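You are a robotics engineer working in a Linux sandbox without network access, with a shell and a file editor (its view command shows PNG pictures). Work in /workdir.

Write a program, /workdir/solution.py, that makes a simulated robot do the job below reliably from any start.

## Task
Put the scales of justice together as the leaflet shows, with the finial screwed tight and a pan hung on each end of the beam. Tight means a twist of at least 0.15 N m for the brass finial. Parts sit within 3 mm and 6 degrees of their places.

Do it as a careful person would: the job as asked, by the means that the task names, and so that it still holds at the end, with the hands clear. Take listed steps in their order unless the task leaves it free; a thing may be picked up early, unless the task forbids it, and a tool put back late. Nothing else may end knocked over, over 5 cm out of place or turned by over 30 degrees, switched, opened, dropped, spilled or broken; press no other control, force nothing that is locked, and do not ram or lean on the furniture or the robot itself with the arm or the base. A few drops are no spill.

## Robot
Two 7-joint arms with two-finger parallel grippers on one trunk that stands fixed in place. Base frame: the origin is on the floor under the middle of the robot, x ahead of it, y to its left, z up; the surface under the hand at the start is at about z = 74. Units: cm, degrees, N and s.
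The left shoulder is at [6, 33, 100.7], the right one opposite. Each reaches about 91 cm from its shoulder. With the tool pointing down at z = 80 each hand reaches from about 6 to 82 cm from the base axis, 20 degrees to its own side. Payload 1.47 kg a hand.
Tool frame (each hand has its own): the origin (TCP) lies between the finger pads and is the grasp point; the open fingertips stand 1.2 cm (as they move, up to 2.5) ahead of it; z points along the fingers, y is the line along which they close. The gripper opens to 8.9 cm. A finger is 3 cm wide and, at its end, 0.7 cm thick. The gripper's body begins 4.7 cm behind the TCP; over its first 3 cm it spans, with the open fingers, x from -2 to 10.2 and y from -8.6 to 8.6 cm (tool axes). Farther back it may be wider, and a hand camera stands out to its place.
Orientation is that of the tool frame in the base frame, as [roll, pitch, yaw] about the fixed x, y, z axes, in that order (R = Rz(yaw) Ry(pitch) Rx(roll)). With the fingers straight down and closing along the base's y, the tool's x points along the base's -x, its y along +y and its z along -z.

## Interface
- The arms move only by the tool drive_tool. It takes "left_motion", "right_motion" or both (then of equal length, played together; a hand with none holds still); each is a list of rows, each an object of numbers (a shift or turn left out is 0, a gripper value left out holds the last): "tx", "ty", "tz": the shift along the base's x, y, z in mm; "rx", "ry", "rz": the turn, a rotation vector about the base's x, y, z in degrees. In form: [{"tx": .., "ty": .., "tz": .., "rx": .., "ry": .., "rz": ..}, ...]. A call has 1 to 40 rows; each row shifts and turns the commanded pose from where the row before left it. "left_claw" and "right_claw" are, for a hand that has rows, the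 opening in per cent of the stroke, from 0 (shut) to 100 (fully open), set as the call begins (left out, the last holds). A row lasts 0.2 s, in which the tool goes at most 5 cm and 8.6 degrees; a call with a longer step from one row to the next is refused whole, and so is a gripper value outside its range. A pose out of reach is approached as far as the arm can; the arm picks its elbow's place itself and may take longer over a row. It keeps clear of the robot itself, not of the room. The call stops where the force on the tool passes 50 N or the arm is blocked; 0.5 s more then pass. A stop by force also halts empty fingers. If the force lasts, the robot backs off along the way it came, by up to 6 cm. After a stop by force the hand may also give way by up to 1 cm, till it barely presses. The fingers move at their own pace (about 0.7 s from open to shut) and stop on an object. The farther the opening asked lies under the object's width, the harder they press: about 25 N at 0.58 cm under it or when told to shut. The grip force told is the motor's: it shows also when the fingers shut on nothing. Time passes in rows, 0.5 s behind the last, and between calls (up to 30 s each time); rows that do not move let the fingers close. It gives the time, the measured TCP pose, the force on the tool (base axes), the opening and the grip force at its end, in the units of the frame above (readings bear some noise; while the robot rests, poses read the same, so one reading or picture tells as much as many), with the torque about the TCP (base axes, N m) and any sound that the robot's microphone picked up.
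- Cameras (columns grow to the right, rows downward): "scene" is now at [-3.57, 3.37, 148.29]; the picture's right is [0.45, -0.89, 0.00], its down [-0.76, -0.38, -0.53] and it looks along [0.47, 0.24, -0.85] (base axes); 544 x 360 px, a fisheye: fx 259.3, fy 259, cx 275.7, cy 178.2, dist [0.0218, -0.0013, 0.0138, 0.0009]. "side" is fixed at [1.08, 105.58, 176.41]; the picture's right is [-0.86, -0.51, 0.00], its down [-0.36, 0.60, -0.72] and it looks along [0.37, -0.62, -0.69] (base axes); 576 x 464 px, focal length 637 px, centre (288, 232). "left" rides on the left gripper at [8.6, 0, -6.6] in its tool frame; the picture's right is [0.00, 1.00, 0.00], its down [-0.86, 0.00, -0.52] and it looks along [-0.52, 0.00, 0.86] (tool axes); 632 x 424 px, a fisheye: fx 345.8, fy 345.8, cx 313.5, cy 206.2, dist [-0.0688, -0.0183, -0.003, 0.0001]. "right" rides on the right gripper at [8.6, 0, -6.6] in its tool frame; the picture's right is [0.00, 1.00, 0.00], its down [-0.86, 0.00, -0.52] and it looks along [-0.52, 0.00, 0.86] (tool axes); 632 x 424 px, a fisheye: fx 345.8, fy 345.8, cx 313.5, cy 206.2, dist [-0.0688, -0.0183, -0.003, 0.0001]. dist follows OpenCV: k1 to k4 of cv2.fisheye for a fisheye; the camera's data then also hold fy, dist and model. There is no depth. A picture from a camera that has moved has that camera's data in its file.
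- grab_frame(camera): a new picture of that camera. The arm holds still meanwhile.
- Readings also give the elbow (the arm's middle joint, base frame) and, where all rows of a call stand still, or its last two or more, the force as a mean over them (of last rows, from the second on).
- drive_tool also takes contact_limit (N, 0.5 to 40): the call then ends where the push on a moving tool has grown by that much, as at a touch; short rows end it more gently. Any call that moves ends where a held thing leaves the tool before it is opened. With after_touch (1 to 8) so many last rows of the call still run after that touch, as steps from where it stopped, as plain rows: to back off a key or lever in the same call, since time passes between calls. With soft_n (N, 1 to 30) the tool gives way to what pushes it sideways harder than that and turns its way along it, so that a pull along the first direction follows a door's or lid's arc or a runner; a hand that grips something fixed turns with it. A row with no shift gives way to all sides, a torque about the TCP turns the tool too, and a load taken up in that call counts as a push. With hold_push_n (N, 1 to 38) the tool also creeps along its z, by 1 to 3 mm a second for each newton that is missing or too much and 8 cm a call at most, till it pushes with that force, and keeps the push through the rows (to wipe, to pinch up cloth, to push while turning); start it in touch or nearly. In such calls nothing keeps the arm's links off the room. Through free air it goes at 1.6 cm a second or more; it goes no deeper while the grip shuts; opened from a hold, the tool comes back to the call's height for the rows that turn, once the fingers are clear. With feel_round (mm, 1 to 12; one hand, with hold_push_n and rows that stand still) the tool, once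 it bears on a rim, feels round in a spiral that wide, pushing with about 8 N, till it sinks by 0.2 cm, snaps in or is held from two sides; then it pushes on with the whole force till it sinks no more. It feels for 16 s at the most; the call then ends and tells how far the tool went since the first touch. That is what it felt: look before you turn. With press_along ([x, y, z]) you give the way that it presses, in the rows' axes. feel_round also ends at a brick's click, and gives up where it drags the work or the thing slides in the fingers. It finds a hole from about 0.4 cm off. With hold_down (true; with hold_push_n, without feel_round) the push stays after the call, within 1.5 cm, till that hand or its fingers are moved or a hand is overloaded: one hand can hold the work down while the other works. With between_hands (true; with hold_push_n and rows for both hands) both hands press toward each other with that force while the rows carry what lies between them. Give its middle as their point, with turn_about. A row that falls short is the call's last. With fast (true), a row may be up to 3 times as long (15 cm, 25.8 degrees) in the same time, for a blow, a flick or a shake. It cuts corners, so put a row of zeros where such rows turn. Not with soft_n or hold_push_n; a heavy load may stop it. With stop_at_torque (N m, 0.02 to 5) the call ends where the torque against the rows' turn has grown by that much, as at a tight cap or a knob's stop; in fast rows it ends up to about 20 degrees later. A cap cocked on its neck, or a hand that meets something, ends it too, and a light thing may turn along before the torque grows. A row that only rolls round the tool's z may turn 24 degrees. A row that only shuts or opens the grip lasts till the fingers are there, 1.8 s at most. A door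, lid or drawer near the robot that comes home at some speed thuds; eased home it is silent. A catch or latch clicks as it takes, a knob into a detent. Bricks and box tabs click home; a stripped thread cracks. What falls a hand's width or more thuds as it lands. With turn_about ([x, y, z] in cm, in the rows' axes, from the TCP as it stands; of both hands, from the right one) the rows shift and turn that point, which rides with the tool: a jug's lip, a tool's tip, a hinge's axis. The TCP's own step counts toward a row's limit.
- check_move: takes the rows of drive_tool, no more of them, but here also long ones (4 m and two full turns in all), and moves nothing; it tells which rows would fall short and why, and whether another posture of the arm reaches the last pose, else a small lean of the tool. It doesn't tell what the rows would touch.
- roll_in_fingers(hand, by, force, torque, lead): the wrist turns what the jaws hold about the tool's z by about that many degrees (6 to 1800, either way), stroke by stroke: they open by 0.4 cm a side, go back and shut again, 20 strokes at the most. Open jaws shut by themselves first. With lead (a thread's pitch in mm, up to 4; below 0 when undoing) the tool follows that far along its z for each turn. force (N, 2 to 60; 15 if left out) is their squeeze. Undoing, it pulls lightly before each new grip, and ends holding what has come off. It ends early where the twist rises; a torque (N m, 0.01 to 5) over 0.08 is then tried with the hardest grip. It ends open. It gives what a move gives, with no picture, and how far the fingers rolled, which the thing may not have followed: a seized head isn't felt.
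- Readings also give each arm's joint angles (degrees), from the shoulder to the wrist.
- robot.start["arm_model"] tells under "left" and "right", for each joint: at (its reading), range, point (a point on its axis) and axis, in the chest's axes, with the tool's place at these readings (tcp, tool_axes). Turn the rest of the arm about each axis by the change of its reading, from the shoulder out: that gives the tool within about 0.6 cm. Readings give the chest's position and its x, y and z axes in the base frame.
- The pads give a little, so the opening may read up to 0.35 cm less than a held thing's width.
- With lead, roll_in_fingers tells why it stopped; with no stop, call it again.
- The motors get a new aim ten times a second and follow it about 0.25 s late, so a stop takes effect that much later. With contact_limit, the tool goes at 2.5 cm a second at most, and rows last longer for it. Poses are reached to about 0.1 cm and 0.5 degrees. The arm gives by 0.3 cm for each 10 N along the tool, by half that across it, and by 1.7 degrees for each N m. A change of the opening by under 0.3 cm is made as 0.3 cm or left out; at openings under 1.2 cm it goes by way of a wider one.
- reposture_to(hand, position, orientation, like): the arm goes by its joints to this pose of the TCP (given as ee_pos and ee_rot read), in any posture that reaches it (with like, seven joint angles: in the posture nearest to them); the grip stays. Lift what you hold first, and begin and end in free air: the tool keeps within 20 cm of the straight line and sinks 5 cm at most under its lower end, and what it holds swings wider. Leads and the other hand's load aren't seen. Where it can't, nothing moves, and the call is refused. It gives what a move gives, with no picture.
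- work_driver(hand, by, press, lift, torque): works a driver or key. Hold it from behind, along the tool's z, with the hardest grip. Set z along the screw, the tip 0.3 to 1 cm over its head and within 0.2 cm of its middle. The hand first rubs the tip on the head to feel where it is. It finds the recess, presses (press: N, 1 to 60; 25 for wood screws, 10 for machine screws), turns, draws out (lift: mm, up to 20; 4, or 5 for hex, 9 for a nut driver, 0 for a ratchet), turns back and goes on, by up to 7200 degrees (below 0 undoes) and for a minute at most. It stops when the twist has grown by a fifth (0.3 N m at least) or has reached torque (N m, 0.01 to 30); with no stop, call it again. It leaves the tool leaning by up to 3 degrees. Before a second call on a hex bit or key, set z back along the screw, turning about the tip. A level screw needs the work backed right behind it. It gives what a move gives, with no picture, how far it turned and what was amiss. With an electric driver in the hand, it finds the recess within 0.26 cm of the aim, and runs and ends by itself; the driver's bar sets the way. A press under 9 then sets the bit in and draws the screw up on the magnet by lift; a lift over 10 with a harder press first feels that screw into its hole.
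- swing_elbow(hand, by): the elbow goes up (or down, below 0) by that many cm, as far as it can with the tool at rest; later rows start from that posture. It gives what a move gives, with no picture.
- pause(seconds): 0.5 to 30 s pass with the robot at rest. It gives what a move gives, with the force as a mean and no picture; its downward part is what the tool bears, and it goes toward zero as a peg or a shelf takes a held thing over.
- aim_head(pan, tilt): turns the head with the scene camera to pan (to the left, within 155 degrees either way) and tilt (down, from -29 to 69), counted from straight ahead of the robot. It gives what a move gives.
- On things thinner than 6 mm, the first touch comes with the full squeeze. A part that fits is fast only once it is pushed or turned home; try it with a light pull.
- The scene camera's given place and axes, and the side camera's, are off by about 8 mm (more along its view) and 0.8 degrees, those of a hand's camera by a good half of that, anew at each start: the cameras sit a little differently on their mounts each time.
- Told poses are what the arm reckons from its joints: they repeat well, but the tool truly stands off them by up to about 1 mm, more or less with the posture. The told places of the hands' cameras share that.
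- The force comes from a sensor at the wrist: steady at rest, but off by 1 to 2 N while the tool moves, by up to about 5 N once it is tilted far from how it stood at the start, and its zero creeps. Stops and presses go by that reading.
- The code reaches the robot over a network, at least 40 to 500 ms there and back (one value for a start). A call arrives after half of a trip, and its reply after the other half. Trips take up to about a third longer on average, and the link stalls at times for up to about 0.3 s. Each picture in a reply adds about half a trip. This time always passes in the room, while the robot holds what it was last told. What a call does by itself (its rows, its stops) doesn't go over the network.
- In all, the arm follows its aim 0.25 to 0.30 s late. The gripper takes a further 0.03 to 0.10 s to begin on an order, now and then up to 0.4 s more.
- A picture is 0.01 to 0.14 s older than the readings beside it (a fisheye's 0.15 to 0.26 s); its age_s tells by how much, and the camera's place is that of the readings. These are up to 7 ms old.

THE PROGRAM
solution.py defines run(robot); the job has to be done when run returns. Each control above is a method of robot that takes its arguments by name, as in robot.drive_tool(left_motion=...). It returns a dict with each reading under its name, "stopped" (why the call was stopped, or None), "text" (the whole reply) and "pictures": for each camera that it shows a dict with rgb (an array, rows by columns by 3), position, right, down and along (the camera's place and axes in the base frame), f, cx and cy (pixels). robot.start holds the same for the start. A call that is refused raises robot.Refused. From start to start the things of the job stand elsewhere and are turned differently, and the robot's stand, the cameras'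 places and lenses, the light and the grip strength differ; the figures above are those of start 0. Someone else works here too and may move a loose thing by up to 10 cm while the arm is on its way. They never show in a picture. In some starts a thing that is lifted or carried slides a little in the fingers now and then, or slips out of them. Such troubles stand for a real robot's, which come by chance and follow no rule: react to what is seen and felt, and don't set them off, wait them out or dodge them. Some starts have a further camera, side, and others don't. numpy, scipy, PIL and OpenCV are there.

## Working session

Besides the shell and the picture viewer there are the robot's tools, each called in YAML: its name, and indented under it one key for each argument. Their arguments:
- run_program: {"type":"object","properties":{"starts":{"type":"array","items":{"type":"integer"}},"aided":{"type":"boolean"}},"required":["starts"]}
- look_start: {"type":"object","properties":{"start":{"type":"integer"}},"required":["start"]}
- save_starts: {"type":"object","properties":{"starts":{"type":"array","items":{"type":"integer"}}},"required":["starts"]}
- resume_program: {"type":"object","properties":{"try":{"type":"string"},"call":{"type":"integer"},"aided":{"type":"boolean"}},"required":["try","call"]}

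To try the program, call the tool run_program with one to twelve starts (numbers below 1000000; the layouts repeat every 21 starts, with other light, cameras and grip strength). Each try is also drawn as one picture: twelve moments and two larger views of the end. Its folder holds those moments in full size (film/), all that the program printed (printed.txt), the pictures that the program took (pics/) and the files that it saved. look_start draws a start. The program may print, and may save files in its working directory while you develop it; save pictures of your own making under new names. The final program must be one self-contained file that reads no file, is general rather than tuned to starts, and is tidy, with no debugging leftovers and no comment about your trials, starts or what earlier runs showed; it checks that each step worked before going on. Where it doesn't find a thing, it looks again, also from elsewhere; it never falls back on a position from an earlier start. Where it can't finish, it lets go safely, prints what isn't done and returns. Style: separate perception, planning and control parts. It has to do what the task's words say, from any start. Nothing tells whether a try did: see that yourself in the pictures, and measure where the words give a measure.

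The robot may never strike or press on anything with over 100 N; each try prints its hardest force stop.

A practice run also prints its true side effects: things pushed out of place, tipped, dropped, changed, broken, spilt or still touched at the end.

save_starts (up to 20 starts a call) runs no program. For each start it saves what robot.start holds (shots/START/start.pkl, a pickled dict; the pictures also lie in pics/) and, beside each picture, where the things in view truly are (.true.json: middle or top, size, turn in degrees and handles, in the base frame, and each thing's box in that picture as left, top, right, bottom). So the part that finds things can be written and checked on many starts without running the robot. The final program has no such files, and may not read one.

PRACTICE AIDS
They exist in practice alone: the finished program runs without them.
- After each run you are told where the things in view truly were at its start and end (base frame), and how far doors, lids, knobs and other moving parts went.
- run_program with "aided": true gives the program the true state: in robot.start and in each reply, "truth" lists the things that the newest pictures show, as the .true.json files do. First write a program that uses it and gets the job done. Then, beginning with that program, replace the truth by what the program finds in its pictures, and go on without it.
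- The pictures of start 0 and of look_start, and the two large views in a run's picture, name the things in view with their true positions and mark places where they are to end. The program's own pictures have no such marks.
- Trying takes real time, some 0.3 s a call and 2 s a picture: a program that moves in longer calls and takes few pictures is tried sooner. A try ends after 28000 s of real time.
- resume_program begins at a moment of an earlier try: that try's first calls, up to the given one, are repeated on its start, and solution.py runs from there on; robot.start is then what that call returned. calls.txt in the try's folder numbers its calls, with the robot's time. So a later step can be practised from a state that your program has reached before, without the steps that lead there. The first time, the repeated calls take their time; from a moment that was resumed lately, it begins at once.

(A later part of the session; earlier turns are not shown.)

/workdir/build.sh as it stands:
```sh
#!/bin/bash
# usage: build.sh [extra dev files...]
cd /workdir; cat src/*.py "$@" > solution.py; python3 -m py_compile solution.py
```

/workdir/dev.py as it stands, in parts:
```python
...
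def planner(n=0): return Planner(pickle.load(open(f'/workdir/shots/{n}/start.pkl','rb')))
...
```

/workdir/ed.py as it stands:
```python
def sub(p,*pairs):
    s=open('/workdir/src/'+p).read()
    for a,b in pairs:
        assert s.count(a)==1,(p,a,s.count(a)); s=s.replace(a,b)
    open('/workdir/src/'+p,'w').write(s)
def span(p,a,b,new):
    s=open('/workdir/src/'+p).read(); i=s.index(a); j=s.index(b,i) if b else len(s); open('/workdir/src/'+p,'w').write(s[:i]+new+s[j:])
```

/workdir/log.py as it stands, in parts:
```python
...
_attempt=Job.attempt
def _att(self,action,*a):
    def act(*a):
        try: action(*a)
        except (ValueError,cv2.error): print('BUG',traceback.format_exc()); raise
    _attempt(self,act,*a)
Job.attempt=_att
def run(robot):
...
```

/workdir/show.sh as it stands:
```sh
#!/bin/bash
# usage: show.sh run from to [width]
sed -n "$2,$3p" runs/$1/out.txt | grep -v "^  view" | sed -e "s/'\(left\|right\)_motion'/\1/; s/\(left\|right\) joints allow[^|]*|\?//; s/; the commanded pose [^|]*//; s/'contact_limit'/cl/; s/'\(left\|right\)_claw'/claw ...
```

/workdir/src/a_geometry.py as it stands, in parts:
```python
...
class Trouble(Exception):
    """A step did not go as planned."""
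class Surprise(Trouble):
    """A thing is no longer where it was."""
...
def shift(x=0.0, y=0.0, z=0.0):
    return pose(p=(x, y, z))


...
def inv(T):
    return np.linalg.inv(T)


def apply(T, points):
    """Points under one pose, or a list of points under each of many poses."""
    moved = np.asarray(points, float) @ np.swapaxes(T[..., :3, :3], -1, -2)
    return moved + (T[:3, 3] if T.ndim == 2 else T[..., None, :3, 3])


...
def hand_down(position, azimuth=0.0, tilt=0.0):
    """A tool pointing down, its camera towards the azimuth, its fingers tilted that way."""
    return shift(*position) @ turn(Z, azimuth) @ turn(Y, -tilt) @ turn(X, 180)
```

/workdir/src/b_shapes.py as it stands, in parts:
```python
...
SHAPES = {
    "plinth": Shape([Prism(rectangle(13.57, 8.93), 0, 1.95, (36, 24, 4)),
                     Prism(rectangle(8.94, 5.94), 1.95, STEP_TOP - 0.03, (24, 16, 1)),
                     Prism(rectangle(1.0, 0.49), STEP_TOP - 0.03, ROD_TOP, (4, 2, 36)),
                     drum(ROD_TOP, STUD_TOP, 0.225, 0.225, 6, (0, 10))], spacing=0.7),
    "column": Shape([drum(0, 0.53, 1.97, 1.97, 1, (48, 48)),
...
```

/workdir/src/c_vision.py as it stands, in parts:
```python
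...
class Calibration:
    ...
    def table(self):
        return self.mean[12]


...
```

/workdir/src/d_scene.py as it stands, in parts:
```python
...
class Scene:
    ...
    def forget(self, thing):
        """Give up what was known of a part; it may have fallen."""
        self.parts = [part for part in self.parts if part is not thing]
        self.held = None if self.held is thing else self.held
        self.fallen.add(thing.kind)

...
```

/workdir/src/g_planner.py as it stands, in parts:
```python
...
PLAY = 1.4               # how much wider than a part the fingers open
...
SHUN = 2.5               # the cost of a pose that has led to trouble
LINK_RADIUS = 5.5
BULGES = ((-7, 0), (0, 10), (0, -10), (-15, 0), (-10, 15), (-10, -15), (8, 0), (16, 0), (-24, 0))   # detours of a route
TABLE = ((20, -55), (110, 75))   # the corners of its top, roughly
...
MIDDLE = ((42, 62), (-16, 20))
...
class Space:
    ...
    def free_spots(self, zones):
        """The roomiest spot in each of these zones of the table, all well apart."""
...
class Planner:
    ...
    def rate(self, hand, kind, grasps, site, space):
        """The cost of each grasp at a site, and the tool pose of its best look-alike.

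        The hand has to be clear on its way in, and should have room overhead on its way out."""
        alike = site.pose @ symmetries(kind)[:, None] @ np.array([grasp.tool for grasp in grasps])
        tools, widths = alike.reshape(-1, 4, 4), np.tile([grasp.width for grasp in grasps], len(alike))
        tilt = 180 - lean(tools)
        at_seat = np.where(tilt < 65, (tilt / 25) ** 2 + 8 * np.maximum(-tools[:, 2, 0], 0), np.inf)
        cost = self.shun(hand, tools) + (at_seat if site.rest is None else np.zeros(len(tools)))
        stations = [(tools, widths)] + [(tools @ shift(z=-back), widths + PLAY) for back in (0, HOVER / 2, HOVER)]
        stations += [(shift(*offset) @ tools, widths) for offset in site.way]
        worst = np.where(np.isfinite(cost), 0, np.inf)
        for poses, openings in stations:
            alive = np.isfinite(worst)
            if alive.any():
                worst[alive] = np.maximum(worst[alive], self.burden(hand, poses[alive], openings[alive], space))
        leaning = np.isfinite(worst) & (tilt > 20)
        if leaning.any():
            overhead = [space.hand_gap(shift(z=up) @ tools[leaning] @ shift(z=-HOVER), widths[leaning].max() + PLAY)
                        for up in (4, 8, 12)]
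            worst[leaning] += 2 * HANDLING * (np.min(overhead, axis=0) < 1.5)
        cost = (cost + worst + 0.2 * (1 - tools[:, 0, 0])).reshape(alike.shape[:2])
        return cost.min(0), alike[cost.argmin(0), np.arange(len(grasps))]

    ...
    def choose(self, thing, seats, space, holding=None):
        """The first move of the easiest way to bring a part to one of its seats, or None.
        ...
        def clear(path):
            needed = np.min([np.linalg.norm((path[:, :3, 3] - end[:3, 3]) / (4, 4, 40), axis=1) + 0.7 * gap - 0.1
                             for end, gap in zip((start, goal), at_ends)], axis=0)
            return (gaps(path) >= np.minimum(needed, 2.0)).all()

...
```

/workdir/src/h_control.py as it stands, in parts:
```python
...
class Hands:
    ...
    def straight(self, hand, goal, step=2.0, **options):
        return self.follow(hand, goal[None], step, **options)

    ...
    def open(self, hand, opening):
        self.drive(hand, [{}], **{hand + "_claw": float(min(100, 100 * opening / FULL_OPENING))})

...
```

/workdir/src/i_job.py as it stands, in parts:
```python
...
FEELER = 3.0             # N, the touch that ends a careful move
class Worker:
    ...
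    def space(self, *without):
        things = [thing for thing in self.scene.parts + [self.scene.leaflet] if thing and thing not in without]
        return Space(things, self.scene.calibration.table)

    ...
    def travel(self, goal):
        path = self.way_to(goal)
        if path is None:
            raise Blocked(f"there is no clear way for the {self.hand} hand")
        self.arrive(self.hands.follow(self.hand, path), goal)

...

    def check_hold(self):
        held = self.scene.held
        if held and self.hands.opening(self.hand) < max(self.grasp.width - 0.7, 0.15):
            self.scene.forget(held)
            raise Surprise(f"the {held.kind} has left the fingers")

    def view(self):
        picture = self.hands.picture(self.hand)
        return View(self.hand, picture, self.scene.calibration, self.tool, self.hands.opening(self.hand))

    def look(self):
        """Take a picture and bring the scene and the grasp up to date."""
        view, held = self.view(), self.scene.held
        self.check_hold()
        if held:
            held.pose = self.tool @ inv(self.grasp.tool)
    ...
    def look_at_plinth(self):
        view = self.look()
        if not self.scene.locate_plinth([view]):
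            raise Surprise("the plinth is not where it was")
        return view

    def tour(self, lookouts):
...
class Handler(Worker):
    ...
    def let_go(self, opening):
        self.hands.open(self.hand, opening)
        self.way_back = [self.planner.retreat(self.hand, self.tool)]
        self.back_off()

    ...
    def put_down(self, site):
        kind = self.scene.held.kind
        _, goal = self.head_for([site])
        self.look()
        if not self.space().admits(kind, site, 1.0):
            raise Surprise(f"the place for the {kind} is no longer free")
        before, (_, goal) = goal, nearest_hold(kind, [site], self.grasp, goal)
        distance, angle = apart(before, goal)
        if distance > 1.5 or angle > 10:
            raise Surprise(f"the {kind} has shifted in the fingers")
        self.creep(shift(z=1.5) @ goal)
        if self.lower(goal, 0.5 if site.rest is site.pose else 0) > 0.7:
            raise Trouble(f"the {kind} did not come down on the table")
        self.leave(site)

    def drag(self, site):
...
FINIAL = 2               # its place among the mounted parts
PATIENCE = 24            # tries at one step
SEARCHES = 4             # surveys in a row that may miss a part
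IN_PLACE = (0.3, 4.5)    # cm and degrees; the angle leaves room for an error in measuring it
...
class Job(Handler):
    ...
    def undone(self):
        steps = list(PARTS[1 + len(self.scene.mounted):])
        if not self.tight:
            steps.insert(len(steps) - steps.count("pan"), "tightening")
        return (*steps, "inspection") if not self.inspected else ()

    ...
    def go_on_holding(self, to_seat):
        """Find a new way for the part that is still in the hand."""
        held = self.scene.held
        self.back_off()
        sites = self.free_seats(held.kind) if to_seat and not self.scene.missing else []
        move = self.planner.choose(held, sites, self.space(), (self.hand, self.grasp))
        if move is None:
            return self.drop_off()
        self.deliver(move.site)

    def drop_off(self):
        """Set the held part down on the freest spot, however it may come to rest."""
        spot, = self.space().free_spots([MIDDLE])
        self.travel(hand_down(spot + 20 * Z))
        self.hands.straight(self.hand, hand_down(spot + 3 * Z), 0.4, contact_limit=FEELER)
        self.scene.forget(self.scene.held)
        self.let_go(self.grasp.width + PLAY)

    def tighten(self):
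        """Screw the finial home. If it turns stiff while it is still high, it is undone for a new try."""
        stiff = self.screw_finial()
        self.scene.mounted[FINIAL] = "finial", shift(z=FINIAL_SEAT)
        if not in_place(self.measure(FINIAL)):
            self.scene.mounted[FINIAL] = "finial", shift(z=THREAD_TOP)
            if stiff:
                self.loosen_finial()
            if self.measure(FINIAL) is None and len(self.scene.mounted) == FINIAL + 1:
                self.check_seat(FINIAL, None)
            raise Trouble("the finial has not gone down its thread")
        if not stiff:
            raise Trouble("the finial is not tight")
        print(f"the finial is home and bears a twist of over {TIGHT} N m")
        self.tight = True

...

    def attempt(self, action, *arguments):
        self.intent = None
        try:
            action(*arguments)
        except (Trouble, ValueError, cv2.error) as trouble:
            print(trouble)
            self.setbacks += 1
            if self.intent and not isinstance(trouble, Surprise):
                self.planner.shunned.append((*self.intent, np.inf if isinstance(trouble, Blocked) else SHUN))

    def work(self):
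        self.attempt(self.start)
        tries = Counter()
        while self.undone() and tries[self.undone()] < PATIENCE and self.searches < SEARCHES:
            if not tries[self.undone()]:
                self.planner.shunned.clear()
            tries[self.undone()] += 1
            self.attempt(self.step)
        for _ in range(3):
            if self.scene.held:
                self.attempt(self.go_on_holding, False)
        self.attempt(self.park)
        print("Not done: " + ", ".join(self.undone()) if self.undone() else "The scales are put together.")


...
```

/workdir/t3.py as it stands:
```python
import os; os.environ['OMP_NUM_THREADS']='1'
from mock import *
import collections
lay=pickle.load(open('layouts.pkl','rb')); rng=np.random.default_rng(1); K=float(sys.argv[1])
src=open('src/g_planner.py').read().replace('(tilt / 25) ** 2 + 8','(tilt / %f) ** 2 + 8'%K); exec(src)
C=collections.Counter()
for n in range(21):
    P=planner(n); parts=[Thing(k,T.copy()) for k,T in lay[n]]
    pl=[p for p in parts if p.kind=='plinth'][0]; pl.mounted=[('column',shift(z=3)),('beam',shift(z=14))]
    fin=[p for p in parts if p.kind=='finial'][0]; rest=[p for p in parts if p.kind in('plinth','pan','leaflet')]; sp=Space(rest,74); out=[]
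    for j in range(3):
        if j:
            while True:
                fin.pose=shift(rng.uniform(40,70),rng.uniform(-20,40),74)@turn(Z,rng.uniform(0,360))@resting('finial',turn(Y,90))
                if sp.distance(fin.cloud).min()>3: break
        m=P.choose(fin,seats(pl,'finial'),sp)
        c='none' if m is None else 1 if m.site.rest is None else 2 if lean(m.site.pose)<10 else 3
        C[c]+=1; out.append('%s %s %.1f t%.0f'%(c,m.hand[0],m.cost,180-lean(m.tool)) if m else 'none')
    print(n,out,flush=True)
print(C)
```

```bash
cd /workdir; sed -i "s|P=planner(n);|P=Planner(pickle.load(open(f'shots/{n}/start.pkl','rb')));|" t3.py; (python3 t3.py 45 > v/m0.txt 2>&1 &) ; timeout 570 python3 t3.py 100 > v/m1.txt 2>&1; sleep 20; paste v/m0.txt v/m1.txt
```

```text
0 ['3 l 11.2 t0', '1 l 7.2 t30', '1 r 8.1 t30']	0 ['3 l 9.8 t0', '1 l 5.8 t30', '1 r 6.7 t30']
1 ['3 l 11.9 t0', '1 l 8.2 t30', '1 r 8.1 t30']	1 ['3 l 10.5 t0', '1 l 6.8 t30', '1 r 6.7 t30']
2 ['1 l 7.6 t30', '1 l 7.1 t30', '1 l 8.2 t30']	2 ['1 l 6.2 t30', '1 l 5.7 t30', '1 l 6.8 t30']
3 ['3 l 11.8 t20', '1 l 9.2 t30', '3 l 11.6 t0']	3 ['3 l 10.4 t20', '1 l 7.7 t30', '3 l 10.2 t0']
4 ['3 l 11.4 t0', '1 r 7.9 t30', '1 r 7.5 t30']	4 ['3 l 10.0 t0', '1 r 6.5 t30', '1 r 6.1 t30']
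5 ['1 l 8.2 t30', '1 l 7.3 t30', '1 l 7.6 t30']	5 ['1 l 6.8 t30', '1 l 5.9 t30', '1 l 6.2 t30']
6 ['none', '1 r 7.7 t30', '3 l 11.5 t0']	6 ['none', '1 r 6.3 t30', '3 l 10.1 t0']
7 ['1 l 7.6 t30', '1 r 8.5 t30', '3 l 11.9 t20']	7 ['1 l 6.1 t30', '1 r 7.0 t30', '3 l 10.5 t20']
8 ['1 l 7.3 t30', '3 l 11.4 t0', '1 l 7.7 t30']	8 ['1 l 5.9 t30', '3 l 10.0 t0', '1 l 6.3 t30']
9 ['3 r 11.3 t20', '1 l 7.4 t30', '1 l 7.6 t30']	9 ['3 r 9.9 t20', '1 l 6.0 t30', '1 l 6.2 t30']
10 ['1 l 7.9 t30', '1 l 7.8 t30', '3 r 11.7 t0']	10 ['1 l 6.5 t30', '1 l 6.3 t30', '3 r 10.3 t0']
11 ['3 l 11.7 t0', '1 r 7.8 t30', '1 r 8.0 t30']	11 ['3 l 10.3 t0', '1 r 6.4 t30', '1 r 6.6 t30']
12 ['1 l 7.4 t30', '1 r 8.3 t30', '1 r 8.1 t30']	12 ['1 l 5.9 t30', '1 r 6.9 t30', '1 r 6.7 t30']
13 ['3 l 11.2 t0', '1 l 7.4 t30', '3 r 11.4 t20']	13 ['3 l 9.8 t0', '1 l 5.9 t30', '3 r 10.0 t20']
14 ['1 l 9.3 t30', '1 r 7.7 t30', '1 r 7.7 t30']	14 ['1 l 7.9 t30', '1 r 6.2 t30', '1 r 6.2 t30']
15 ['1 r 8.4 t30', '1 r 7.8 t30', '1 r 7.6 t30']	15 ['1 r 7.0 t30', '1 r 6.3 t30', '1 r 6.2 t30']
16 ['1 l 8.7 t30', '3 l 11.4 t0', '3 l 11.3 t0']	16 ['1 l 7.2 t30', '3 l 10.0 t0', '3 l 9.8 t0']
17 ['1 l 9.5 t30', '3 l 11.8 t0', '1 l 7.7 t30']	17 ['1 l 8.1 t30', '3 l 10.4 t0', '1 l 6.3 t30']
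	18 ['1 r 6.5 t30', '1 l 6.1 t30', '3 r 9.9 t0']
	19 ['3 l 10.2 t0', '3 r 10.0 t0', '3 l 9.8 t0']
	20 ['3 l 10.0 t20', '1 r 5.8 t30', '1 l 6.0 t30']
	Counter({1: 41, 3: 21, 'none': 1})
```

```bash
cd /workdir; cat > t.py <<'E'
from ed import *
sub('g_planner.py',("(tilt / 25) ** 2 + 8 * np.maximum(-tools[:, 2, 0], 0), np.inf)","(tilt / EASY_TILT[kind]) ** 2 + 8 * np.maximum(-tools[:, 2, 0], 0), np.inf)"),
("LINK_RADIUS = 5.5\n","EASY_TILT = dict.fromkeys(SHAPES, 25) | {\"finial\": 45}   # degrees of the hand's lean at a seat that cost 1\nLINK_RADIUS = 5.5\n"))
sub('i_job.py',("PATIENCE = 24            # tries at one step\n","PATIENCE = 90            # moves for one step; one that fails, other than by chance, counts as four\n"),
('''    def attempt(self, action, *arguments):
        self.intent = None
''','''    def attempt(self, action, *arguments):
        """Carry out an action and note what goes wrong; gives how much patience that has taken."""
        self.intent = None
'''),
('''            if self.intent and not isinstance(trouble, Surprise):
                self.planner.shunned.append((*self.intent, np.inf if isinstance(trouble, Blocked) else SHUN))
''','''            if not isinstance(trouble, Surprise):
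                if self.intent:
                    self.planner.shunned.append((*self.intent, np.inf if isinstance(trouble, Blocked) else SHUN))
                return 4
        return 1
'''),
('''        tries = Counter()
        while self.undone() and tries[self.undone()] < PATIENCE and self.searches < SEARCHES:
            if not tries[self.undone()]:
                self.planner.shunned.clear()
            tries[self.undone()] += 1
            self.attempt(self.step)
''','''        spent = Counter()
        while (steps := self.undone()) and spent[steps] < PATIENCE and self.searches < SEARCHES:
            if not spent[steps]:
                self.planner.shunned.clear()
            spent[steps] += self.attempt(self.step)
'''))
s=open('log.py').read().replace("    _attempt(self,act,*a)\n","    return _attempt(self,act,*a)\n"); open('log.py','w').write(s)
E
python3 t.py; python3 --version; ctx(){ n=$(grep -n "$2" runs/$1/out.txt | sed -n "${5:-1}p" | cut -d: -f1); echo "== $1"; ./show.sh $1 $((n-$3)) $((n+$4)) 240; }; ctx 026_start61 "did not come down" 14 14; ctx 026_start62 "stayed 0.6" 9 22
```

```text
Python 3.13.15
== 026_start61
  route (0.1s) to [49.   12.12 84.65]: 26
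   #66 t=151 drive {left: 13} -> p[49.03 12.07 84.62] r[179.9 0.0 15.5] F[0.0 0.5 0.0] w3.89 J[1 12 26 125 -7 44 47] 
  _confirm (0.1s) finial True [49.96 12.48 75.19] yaw -165.4 lean 90.0 fit 0.85 rise -0.00
   #69 t=153 drive {left: 1} -> p[49.01 12.23 83.65] r[179.8 0.0 14.8] F[-0.2 0.3 0.1] w3.89 J[1 13 25 125 -8 43 46] 
   #70 t=157 drive {left: 16 cl: 6.0} -> p[49.04 12.23 76.64] r[179.8 0.0 14.8] F[0.0 0.4 0.1] w3.89 J[4 23 21 127 -15 33 51] 
   #71 t=158 drive {left: 1 claw: 0.0} -> p[49.04 12.26 76.66] r[179.8 0.0 14.8] F[-0.1 0.7 0.4] w2.48 J[4 22 21 127 -15 33 51] 
  route (0.1s) to [ 50.97 -12.    79.15]: 35
   #72 t=162 drive {left: 15} -> p[50.95 -11.99 79.07] r[-179.9 0.1 0.1] F[-0.2 0.4 -0.8] w2.48 J[27 47 25 83 -22 56 57] 
  locate_held (0.2s) [ 51.96 -11.94  77.83] yaw -136.3 lean 90.1 in tool [ 0.99 -0.05  1.32] fit 0.84
   #75 t=165 drive {left: 5 cl: 6.0} -> p[50.96 -12.07 78.0] r[-179.9 0.1 -0.4] F[-0.1 0.3 -0.8] w2.48 J[27 48 25 83 -22 54 57] 
   #76 t=167 drive {left: 10 cl: 3.0} -> p[50.99 -12.11 77.33] r[-179.9 0.1 -0.4] F[0.0 0.3 0.2] w2.32 J[27 49 24 82 -23 54 57]  stopped in row 6 (left hand): the force on the tool changed by as much as was asked
  lower (1.8s) finial over 0.82
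the finial did not come down on the table
  choose (26.5s) None
  route (0.1s) to [54.    0.   93.96]: 24
   #77 t=181 drive {left: 11} -> p[53.48 -1.93 94.08] r[-179.4 0.2 -0.5] F[-0.1 0.2 0.4] w0.00 J[16 27 26 88 -13 68 44]  heard: thud | stopped in row 10 (left hand): the held thing left the tool
the finial has left the fingers
   #78 t=183 drive {left: 1 claw: 100.0} -> p[53.46 -1.91 94.11] r[-179.2 0.3 -0.5] F[-0.1 0.5 0.0] w8.88 J[16 27 26 88 -13 69 44] 
  route (0.1s) to [ 58.  40. 103.]: 42
   #79 t=187 drive {left: 16} -> p[57.94 39.97 102.98] r[179.9 -34.9 -0.1] F[-0.1 0.4 0.2] w8.88 J[-15 -12 6 134 15 25 -20] 
  route (0.0s) to [ 58.  24. 103.]: 38
   #82 t=192 drive {left: 16} -> p[57.99 23.99 103.0] r[179.9 -15.2 89.9] F[-0.1 0.3 0.4] w8.88 J[-1 13 20 91 -19 82 112] 
  route (0.2s) to [ 58.  32. 103.]: 58
   #85 t=199 drive {left: 27} -> p[58.03 32.0 103.01] r[-180.0 -14.9 -89.9] F[-0.1 0.6 -0.1] w8.88 J[-34 10 32 97 10 75 -95] 
== 026_start62
the column sits 1.0 mm and 0.4 degrees from its place
  choose (0.5s) beam cost 4.8 left w1.95 tool [45.4   7.75 76.67] tilt 0 -> seat [64.19 14.26 87.99] yaw 15.8 lean 0.0
   #46 t=145 drive {left: 1 claw: 37.6} -> p[64.18 14.26 96.15] r[179.9 -0.2 15.7] F[0.4 -0.1 -0.3] w3.40 J[0 30 25 80 -13 73 41] 
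  route (0.1s) to [45.4   7.75 84.67]: 27
   #47 t=148 drive {left: 11} -> p[45.47 7.73 84.52] r[180.0 0.0 1.6] F[0.3 -0.1 -0.1] w3.40 J[3 11 30 127 -8 44 40] 
  _confirm (0.0s) beam True [45.43  7.59 73.97] yaw 1.7 lean 0.0 fit 0.84 rise 0.00
   #50 t=152 drive {left: 1} -> p[45.47 7.61 83.47] r[180.0 0.0 1.6] F[0.2 -0.1 -0.1] w3.40 J[3 13 30 127 -9 42 41] 
   #51 t=156 drive {left: 16 cl: 6.0} -> p[45.57 7.58 77.3] r[180.0 0.0 1.7] F[0.2 0.0 -0.1] w3.36 J[4 22 28 128 -18 34 47]  stopped in row 16 (left hand): the force on the tool changed by as much as was asked
the left hand stayed 0.6 cm and 0 degrees short (stopped in row 16 (left hand): the force on the tool changed by as much as was asked
  choose (0.2s) beam cost 5.9 left w1.95 tool [45.43  7.59 76.67] tilt 0 -> seat [64.19 14.26 87.99] yaw 15.8 lean 0.0
   #52 t=160 drive {left: 10} -> p[45.34 7.57 84.71] r[180.0 0.0 1.6] F[0.2 -0.1 -0.2] w3.40 J[1 11 32 127 -8 44 41] 
  route (0.1s) to [45.43  7.59 84.67]: 61
   #53 t=167 drive {left: 33} -> p[45.18 7.54 84.68] r[180.0 -0.2 -178.1] F[0.2 -0.1 -0.1] w3.40 J[-1 11 34 127 -9 44 -139] 
  _confirm (0.1s) beam True [49.59  4.61 73.97] yaw 0.9 lean 0.0 fit 0.76 rise 0.00
the beam is not where it was
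  choose (0.3s) beam cost 4.8 left w1.95 tool [49.59  4.61 76.67] tilt 0 -> seat [64.19 14.26 87.99] yaw 15.8 lean 0.0
  route (0.1s) to [49.59  4.61 84.67]: 60
   #56 t=178 drive {left: 32} -> p[49.39 4.57 84.63] r[179.9 0.1 1.0] F[0.3 0.0 -0.3] w3.40 J[12 19 23 115 -10 48 41] 
  _confirm (0.1s) beam True [49.55  4.57 73.97] yaw 0.8 lean 0.0 fit 0.84 rise 0.00
   #59 t=182 drive {left: 1} -> p[49.49 4.54 83.7] r[179.9 0.1 1.1] F[0.1 -0.1 -0.2] w3.40 J[12 20 23 115 -10 46 42] 
   #60 t=186 drive {left: 17 cl: 6.0} -> p[49.44 4.49 76.58] r[180.0 0.1 0.6] F[0.2 -0.1 -0.3] w3.40 J[13 29 21 117 -17 37 45] 
   #61 t=188 drive {left: 1 claw: 0.0} -> p[49.45 4.5 76.61] r[180.0 0.0 0.6] F[0.0 0.2 0.1] w2.00 J[13 29 21 117 -17 37 45] 
  route (0.2s) to [64.19 14.26 95.09]: 29
   #62 t=192 drive {left: 13} -> p[64.1 14.33 95.09] r[180.0 -0.1 15.4] F[0.2 -0.1 -1.4] w2.00 J[5 29 17 81 -9 71 38] 
  locate_held (0.7s) [64.21 14.33 92.56] yaw 15.7 lean 0.3 in tool [0.13 0.   2.55] fit 0.69
  _confirm (0.1s) plinth True [64.18 14.26 73.99] yaw 15.9 lean 0.0 fit 0.70 rise 0.01
   #65 t=197 drive {left: 6 cl: 6.0} -> p[63.97 14.2 93.41] r[-180.0 -0.1 15.9] F[0.3 0.0 -1.9] w2.00 J[5 30 17 83 -9 68 39] 
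```

```bash
cd /workdir; ctx(){ n=$(grep -n "$2" runs/$1/out.txt | sed -n "${5:-1}p" | cut -d: -f1); echo "== $1"; ./show.sh $1 $((n-$3)) $((n+$4)) 240; }; ctx 026_start33 "could not rise" 10 6; ctx 026_start56 "another way" 6 6;  ctx 026_start63 "finial is not where" 7 3; ctx 026_start58 "beam is not where" 9 3
```

```text
== 026_start33
  route (0.2s) to [48.16  7.51 79.2 ]: 43
   #246 t=598 drive {right: 24} -> p[48.24 7.49 79.26] r[179.5 -60.2 15.4] F[-0.6 -0.8 -0.5] w2.31 J[108 62 -53 132 24 -28 48] 
  locate_held (0.2s) [50.21  7.94 76.42] yaw -165.1 lean 3.4 in tool [-1.44  0.04  3.19] fit 0.77
   #249 t=601 drive {right: 5 cl: 6.0} -> p[47.87 7.47 78.21] r[179.9 -63.5 15.2] F[-5.9 -3.0 5.4] w1.56 J[110 68 -52 131 29 -30 50] 
the finial has left the fingers
  route (0.2s) to [ 44. -52. 108.]: 66
   #250 t=602 drive {right: 27} -> p[47.88 7.47 78.47] r[179.9 -63.4 15.1] F[-0.7 -0.8 0.0] w0.00 J[110 68 -53 131 28 -30 50]  stopped in row 1 (right hand): the held thing left the tool
  route (0.0s) to [47.55  2.48 78.47]: 4
   #251 t=604 drive {right: 4} -> p[47.57 2.53 78.46] r[179.9 -63.4 15.1] F[-0.7 -0.5 0.1] w0.00 J[107 64 -50 140 25 -39 51] 
the right hand could not rise high enough for its arm to swing freely
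  route (0.2s) to [ 44. -52. 108.]: 62
   #252 t=610 drive {right: 26} -> p[43.96 -51.96 108.03] r[-179.8 -0.2 0.0] F[0.0 -0.1 -0.1] w0.00 J[93 18 -129 109 14 83 -39] 
   #253 t=613 repos {'hand': 'right' 'position': [44.0 -52.0 108.0]} -> p[43.97 -51.97 107.98] r[-179.8 0.0 -0.1] F[-0.1 -0.1 -0.1] w0.00 J[-25 -10 -1 110 0 81 -26] 
   #254 t=615 drive {right: 1 claw: 100.0} -> p[43.98 -51.97 108.0] r[-179.8 -0.1 -0.1] F[-0.1 -0.2 -0.2] w8.88 J[-25 -10 -2 110 0 81 -26] 
  route (0.1s) to [ 58.  -8. 103.]: 44
   #255 t=619 drive {right: 17} -> p[57.98 -8.01 103.01] r[179.5 -34.6 0.3] F[-0.3 -0.8 0.0] w8.88 J[-1 0 30 118 -30 35 50] 
== 026_start56
   #171 t=390 repos {'hand': 'left' 'position': [44.0 52.0 108.0]} -> p[44.04 52.02 107.99] r[179.9 0.2 0.1] F[-0.3 -0.5 0.0] w8.84 J[-27 -10 0 109 0 81 -26] 
   #172 t=391 drive {right: 1 claw: 43.3} -> p[44.0 -52.0 108.0] r[-179.8 0.1 0.0] F[-0.3 -0.2 0.2] w3.81 J[-21 -10 -5 109 -1 81 -26] 
  route (0.1s) to [ 59.61 -31.06  80.47]: 56
   #173 t=397 drive {right: 26} -> p[59.64 -31.02 80.49] r[179.7 -61.8 -10.6] F[-0.3 -0.1 0.3] w3.81 J[-17 20 23 138 -154 42 160] 
  _confirm (0.0s) finial True [ 69.87 -33.08  74.85] yaw -13.1 lean 93.5 fit 0.82 rise 0.00
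the finial has to be taken another way
  choose (12.4s) finial cost 15.9 right w3.84 tool [ 67.89 -32.61  76.79] tilt 3 -> table [ 63.92 -16.    75.21] yaw 180.0 lean 90.0
  route (0.1s) to [ 44. -52. 108.]: 57
   #176 t=410 drive {right: 27} -> p[44.03 -52.02 108.03] r[180.0 -0.2 -0.1] F[0.0 -0.4 0.0] w3.81 J[-24 -11 -2 110 0 81 -26] 
   #177 t=411 repos {'hand': 'right' 'position': [44.0 -52.0 108.0]} -> p[44.03 -52.05 108.02] r[180.0 -0.2 -0.2] F[-0.1 -0.2 0.0] w3.81 J[-24 -10 -2 110 0 81 -26] 
   #178 t=412 drive {right: 1 claw: 58.9} -> p[44.03 -52.05 108.02] r[180.0 -0.2 -0.2] F[-0.1 -0.3 0.0] w5.22 J[-24 -10 -2 110 0 81 -26] 
  route (0.0s) to [ 67.42 -32.5   84.78]: 38
== 026_start63
   #226 t=510 drive {left: 15} -> p[43.91 51.98 108.03] r[-180.0 -0.5 0.1] F[0.4 -0.1 -0.1] w3.58 J[-31 -11 4 110 1 80 -27] 
   #227 t=511 repos {'hand': 'left' 'position': [44.0 52.0 108.0]} -> p[44.01 52.04 108.03] r[179.9 0.0 0.1] F[0.3 -0.1 -0.3] w3.58 J[-31 -10 4 109 1 81 -27] 
   #228 t=513 drive {right: 1 claw: 43.3} -> p[44.0 -52.01 107.96] r[-179.8 -0.1 0.1] F[0.2 0.4 0.4] w3.81 J[-22 -10 -5 110 -1 81 -26] 
  route (0.2s) to [50.61 -4.83 85.73]: 50
   #229 t=517 drive {right: 20} -> p[50.56 -4.76 85.75] r[-175.3 -4.9 -43.4] F[0.1 0.5 0.3] w3.81 J[11 16 23 118 -15 42 87] 
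  _confirm (0.0s) finial False [52.26 -5.84 76.09] yaw -125.3 lean 112.1 fit 0.33 rise 0.00
the finial is not where it was
   #232 t=520 drive {right: 1 claw: 100.0} -> p[50.58 -4.77 85.74] r[-175.3 -4.9 -43.4] F[0.3 -0.1 0.1] w8.90 J[11 16 23 118 -15 42 87] 
  route (0.0s) to [ 58.  -8. 103.]: 20
   #233 t=524 drive {right: 13} -> p[58.08 -8.03 102.98] r[179.9 -35.0 0.1] F[-0.1 0.2 0.0] w8.90 J[8 0 22 119 -30 34 51] 
== 026_start58
   #367 t=895 drive {right: 11} -> p[61.45 0.26 82.94] r[137.6 0.4 29.5] F[0.5 -0.2 -0.7] w2.34 J[42 54 4 66 -44 79 31] 
  _confirm (0.1s) beam True [61.16 -7.25 73.94] yaw 28.2 lean 0.0 fit 0.41 rise -0.00
  choose (0.2s) beam cost 5.0 right w1.95 tool [61.16 -7.25 76.64] tilt 0 -> seat [44.76 -3.74 87.96] yaw 81.5 lean 0.0
   #370 t=899 drive {right: 1 claw: 37.6} -> p[61.47 0.24 82.96] r[137.5 0.3 29.5] F[0.3 0.0 -0.7] w3.36 J[42 54 4 66 -44 79 31] 
  route (0.1s) to [61.16 -7.25 84.64]: 27
   #371 t=902 drive {right: 15} -> p[61.18 -7.26 84.63] r[179.9 0.0 28.3] F[0.5 0.2 -0.4] w3.36 J[12 35 17 90 -12 56 4] 
  _confirm (0.1s) beam False [61.49 -7.13 73.94] yaw 27.0 lean 0.0 fit 0.31 rise 0.00
the beam is not where it was
   #374 t=905 drive {right: 1 claw: 100.0} -> p[61.14 -7.3 84.65] r[179.9 -0.1 28.3] F[0.4 0.2 -0.6] w8.89 J[12 35 17 91 -12 56 4] 
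  route (0.1s) to [ 58.  -8. 103.]: 24
   #375 t=908 drive {right: 12} -> p[57.92 -8.0 102.96] r[-179.9 -35.0 -0.1] F[0.6 -0.1 -0.6] w8.89 J[18 0 11 119 -30 34 51] 
```

```bash
cd /workdir; cat > t.py <<'E'
from ed import *
span('i_job.py','    def check_hold(self):','    def view(self):','''    def check_hold(self):
        held, opening = self.scene.held, self.hands.opening(self.hand)
        if held and opening < 0.15:
            self.scene.forget(held)
            raise Surprise(f"the {held.kind} has left the fingers")
        if held and opening < self.grasp.width - 0.7:
            self.grasp = self.grasp._replace(width=opening, carries=False)
            raise Surprise(f"the {held.kind} has slid and hangs by a thinner place")

    def held_height(self):
        """How far the held part is over the table."""
        cloud = apply(self.tool @ inv(self.grasp.tool), SHAPES[self.scene.held.kind].cloud)
        return cloud[:, 2].min() - self.scene.calibration.table

''')
sub('i_job.py',('''> 0.7:
            raise Trouble(f"the {kind} did not come down on the table")
''','''> 0.7:
            self.look()
            if self.held_height() > 0.7:
                raise Trouble(f"the {kind} did not come down on the table")
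'''),
('''        move = self.planner.choose(held, sites, self.space(), (self.hand, self.grasp))
''','''        move = self.planner.choose(held, sites, self.space(), (self.hand, self.grasp)) if self.grasp.carries else None
'''))
span('i_job.py','    def drop_off(self):','    def tighten(self):','''    def drop_off(self):
        """Set the held part down, however it may come to rest: on the freest spot, unless it is low already."""
        if self.held_height() > 3:
            spot, = self.space().free_spots([MIDDLE])
            self.travel(hand_down(spot + 20 * Z))
        self.hands.straight(self.hand, shift(z=-self.held_height() - 0.3) @ self.tool, 0.4, contact_limit=FEELER)
        self.scene.forget(self.scene.held)
        self.let_go(max(self.grasp.width, 3) + PLAY)

''')
E
python3 t.py; grep -n "carries" src/*.py | cut -c1-170; grep -n -B3 -A16 "def put_down" src/i_job.py
```

```text
src/a_geometry.py:4:grasps and clear paths for both arms, and control carries them out and checks
src/d_scene.py:17:    """A part or the leaflet. The plinth carries what is mounted on it, as (kind, offset)."""
src/f_grasps.py:5:Grasp = namedtuple("Grasp", "tool width cost carries")   # tool: its pose in the part's frame
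src/f_grasps.py:8:def pinch(width, tip, tilt, cost, frame=np.eye(4), carries=True):
src/f_grasps.py:14:    return [Grasp(tool @ turn(Z, spin), width, cost, carries) for spin in (0, 180)]
src/f_grasps.py:103:                    yield from (grasp._replace(carries=grasp.tool[2, 0] > 0) for grasp in grasps)
src/g_planner.py:192:        grasps = [grasp for grasp in grasps_at(thing.kind, thing.pose) if grasp.carries] + ([holding[1]] if holding else [])
src/g_planner.py:243:        grasps = sorted((g for g in grasps_at(kind, sites[0].pose) if g.carries and g.cost < limit), key=lambda g: g.cost)
src/i_job.py:99:            self.grasp = self.grasp._replace(width=opening, carries=False)
src/i_job.py:528:        move = self.planner.choose(held, sites, self.space(), (self.hand, self.grasp)) if self.grasp.carries else None
226-        if not self.scene.locate(thing, [self.look()]):
227-            self.scene.forget(thing)
228-
229:    def put_down(self, site):
230-        kind = self.scene.held.kind
231-        _, goal = self.head_for([site])
232-        self.look()
233-        if not self.space().admits(kind, site, 1.0):
234-            raise Surprise(f"the place for the {kind} is no longer free")
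235-        before, (_, goal) = goal, nearest_hold(kind, [site], self.grasp, goal)
236-        distance, angle = apart(before, goal)
237-        if distance > 1.5 or angle > 10:
238-            raise Surprise(f"the {kind} has shifted in the fingers")
239-        self.creep(shift(z=1.5) @ goal)
240-        if self.lower(goal, 0.5 if site.rest is site.pose else 0) > 0.7:
241-            self.look()
242-            if self.held_height() > 0.7:
243-                raise Trouble(f"the {kind} did not come down on the table")
244-        self.leave(site)
245-
```

```bash
cd /workdir; (python3 mock.py "range(0,21,2)" "seed=2,drops=3,moves=1" > v/m0.txt 2>&1 &); python3 mock.py "range(1,21,2)" "seed=2,drops=3,moves=1" > v/m1.txt 2>&1 &
sleep 575; cat v/m0.txt v/m1.txt | sed 's/the [a-z]* has left the fingers | //g; s/{.*}//' | cut -c1-400
```

```text
0  41s picks 10 | MOVED beam [49.6 25.1 75.2] | the beam has moved | FALLS pan [53.7 10.3 76.3] lean 107 | The scales are put together.
2  33s picks 6 | MOVED pan [70.9 26.3 78.3] | the pan has moved | The scales are put together.
4  37s picks 8 | FALLS beam [59.  -6.2 75.2] lean 0 | FALLS finial [53.9 -0.4 75.2] lean 90 | FALLS finial [49.7  6.8 75.9] lean 0 | The scales are put together.
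6  54s picks 13 | FALLS beam [67.5 -5.5 75.2] lean 0 | MOVED finial [36.7 -3.3 75.2] | the finial has moved | FALLS pan [53.9 18.1 76.3] lean 107 | The scales are put together.
8  57s picks 10 | MOVED beam [ 62.3 -17.4  75.2] | the beam has moved | FALLS pan [67.  25.7 78.3] lean 0 | FALLS pan [62.6 23.  76.3] lean 107 | The scales are put together.
10  25s picks 6 | MOVED finial [55.5 17.1 75.2] | the finial has moved | The scales are put together.
12  72s picks 11 | FALLS column [57.8 13.7 75.8] lean 92 | MOVED column [ 46.5 -23.8  75.8] | the column has moved | FALLS pan [71.1 54.2 76.3] lean 107 | The scales are put together.
14  85s picks 12 | MOVED column [64.1 27.4 79.5] | the column has moved | FALLS column [61.6 30.2 79.5] lean 180 | FALLS column [63.9 46.6 75.8] lean 92 | FALLS pan [69.6 -1.6 76.3] lean 107 | The scales are put together.
16  41s picks 6 | MOVED pan [54.1 26.2 78.3] | the pan has moved | The scales are put together.
18  68s picks 11 | FALLS beam [ 75.2 -18.   75.2] lean 0 | FALLS pan [70.6 22.4 76.3] lean 107 | MOVED pan [78.9 24.1 76.3] | the pan has moved | FALLS pan [81.4 20.9 78.3] lean 0 | The scales are put together.
1  33s picks 7 | MOVED finial [42.9 -5.5 75.2] | the finial has moved | The scales are put together.
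3  31s picks 7 | MOVED beam [66.   9.4 75.2] | the beam has moved | The scales are put together.
5  54s picks 10 | MOVED column [78.7  3.1 79.5] | the column has moved | FALLS column [78.5  5.7 75.8] lean 92 | The scales are put together.
7  28s picks 6 | MOVED plinth [61.5 -1.1 82.2] | the plinth has moved | The scales are put together.
9  136s picks 12 | MOVED column [64.9 18.  79.5] | the column has moved | FALLS column [55.3 17.6 79.5] lean 0 | FALLS pan [ 57.7 -14.1  76.3] lean 107 | FALLS pan [47.8 26.1 76.3] lean 107 | The scales are put together.
11  92s picks 13 | MOVED beam [ 61.6 -26.6  75.2] | the beam has moved | FALLS pan [54.9 27.9 76.3] lean 107 | FALLS pan [55.   7.4 76.3] lean 107 | FALLS pan [52.2  8.8 76.3] lean 107 | The scales are put together.
13  44s picks 10 | MOVED finial [39.5 -7.4 75.2] | the finial has moved | FALLS finial [52.6 21.2 75.9] lean 0 | FALLS finial [47.4 23.  75.9] lean 0 | The scales are put together.
15  87s picks 14 | FALLS column [72.9 23.3 79.5] lean 180 | FALLS column [50.3 -4.7 79.5] lean 180 | FALLS column [34.7  7.2 75.8] lean 92 | MOVED finial [60.7 14.7 75.2] | the finial has moved | The scales are put together.
17  49s picks 9 | FALLS pan [75.4  2.7 76.3] lean 107 | MOVED pan [84.   5.4 76.3] | the pan has moved | The scales are put together.
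```

```bash
cd /workdir; sleep 45; tail -qn 1 v/m0.txt v/m1.txt | cut -c1-300; pgrep -f mock.py; ./build.sh log.py; python3 -c "import solution"; rm -rf runs/025*/pics runs/025*/film
```

```text
20 {'seed': 2, 'drops': 3, 'moves': 1} 69s picks 12 | FALLS column [55.7 50.8 79.5] lean 180 | the column has left the fingers | FALLS column [50.6 -5.7 79.5] lean 0 | the column has left the fingers | FALLS beam [59.3  7.2 75. ] lean 90 | the beam has left the fingers | MOVED beam [51.2  3.1 75. ] 
19 {'seed': 2, 'drops': 3, 'moves': 1} 70s picks 11 | FALLS column [68.5  6.  79.5] lean 180 | the column has left the fingers | MOVED column [71.8 14.4 79.5] | the column has moved | FALLS column [66.4 37.  75.8] lean 92 | the column has left the fingers | FALLS column [56.3 24.9 79.5] lean 0 | the
```

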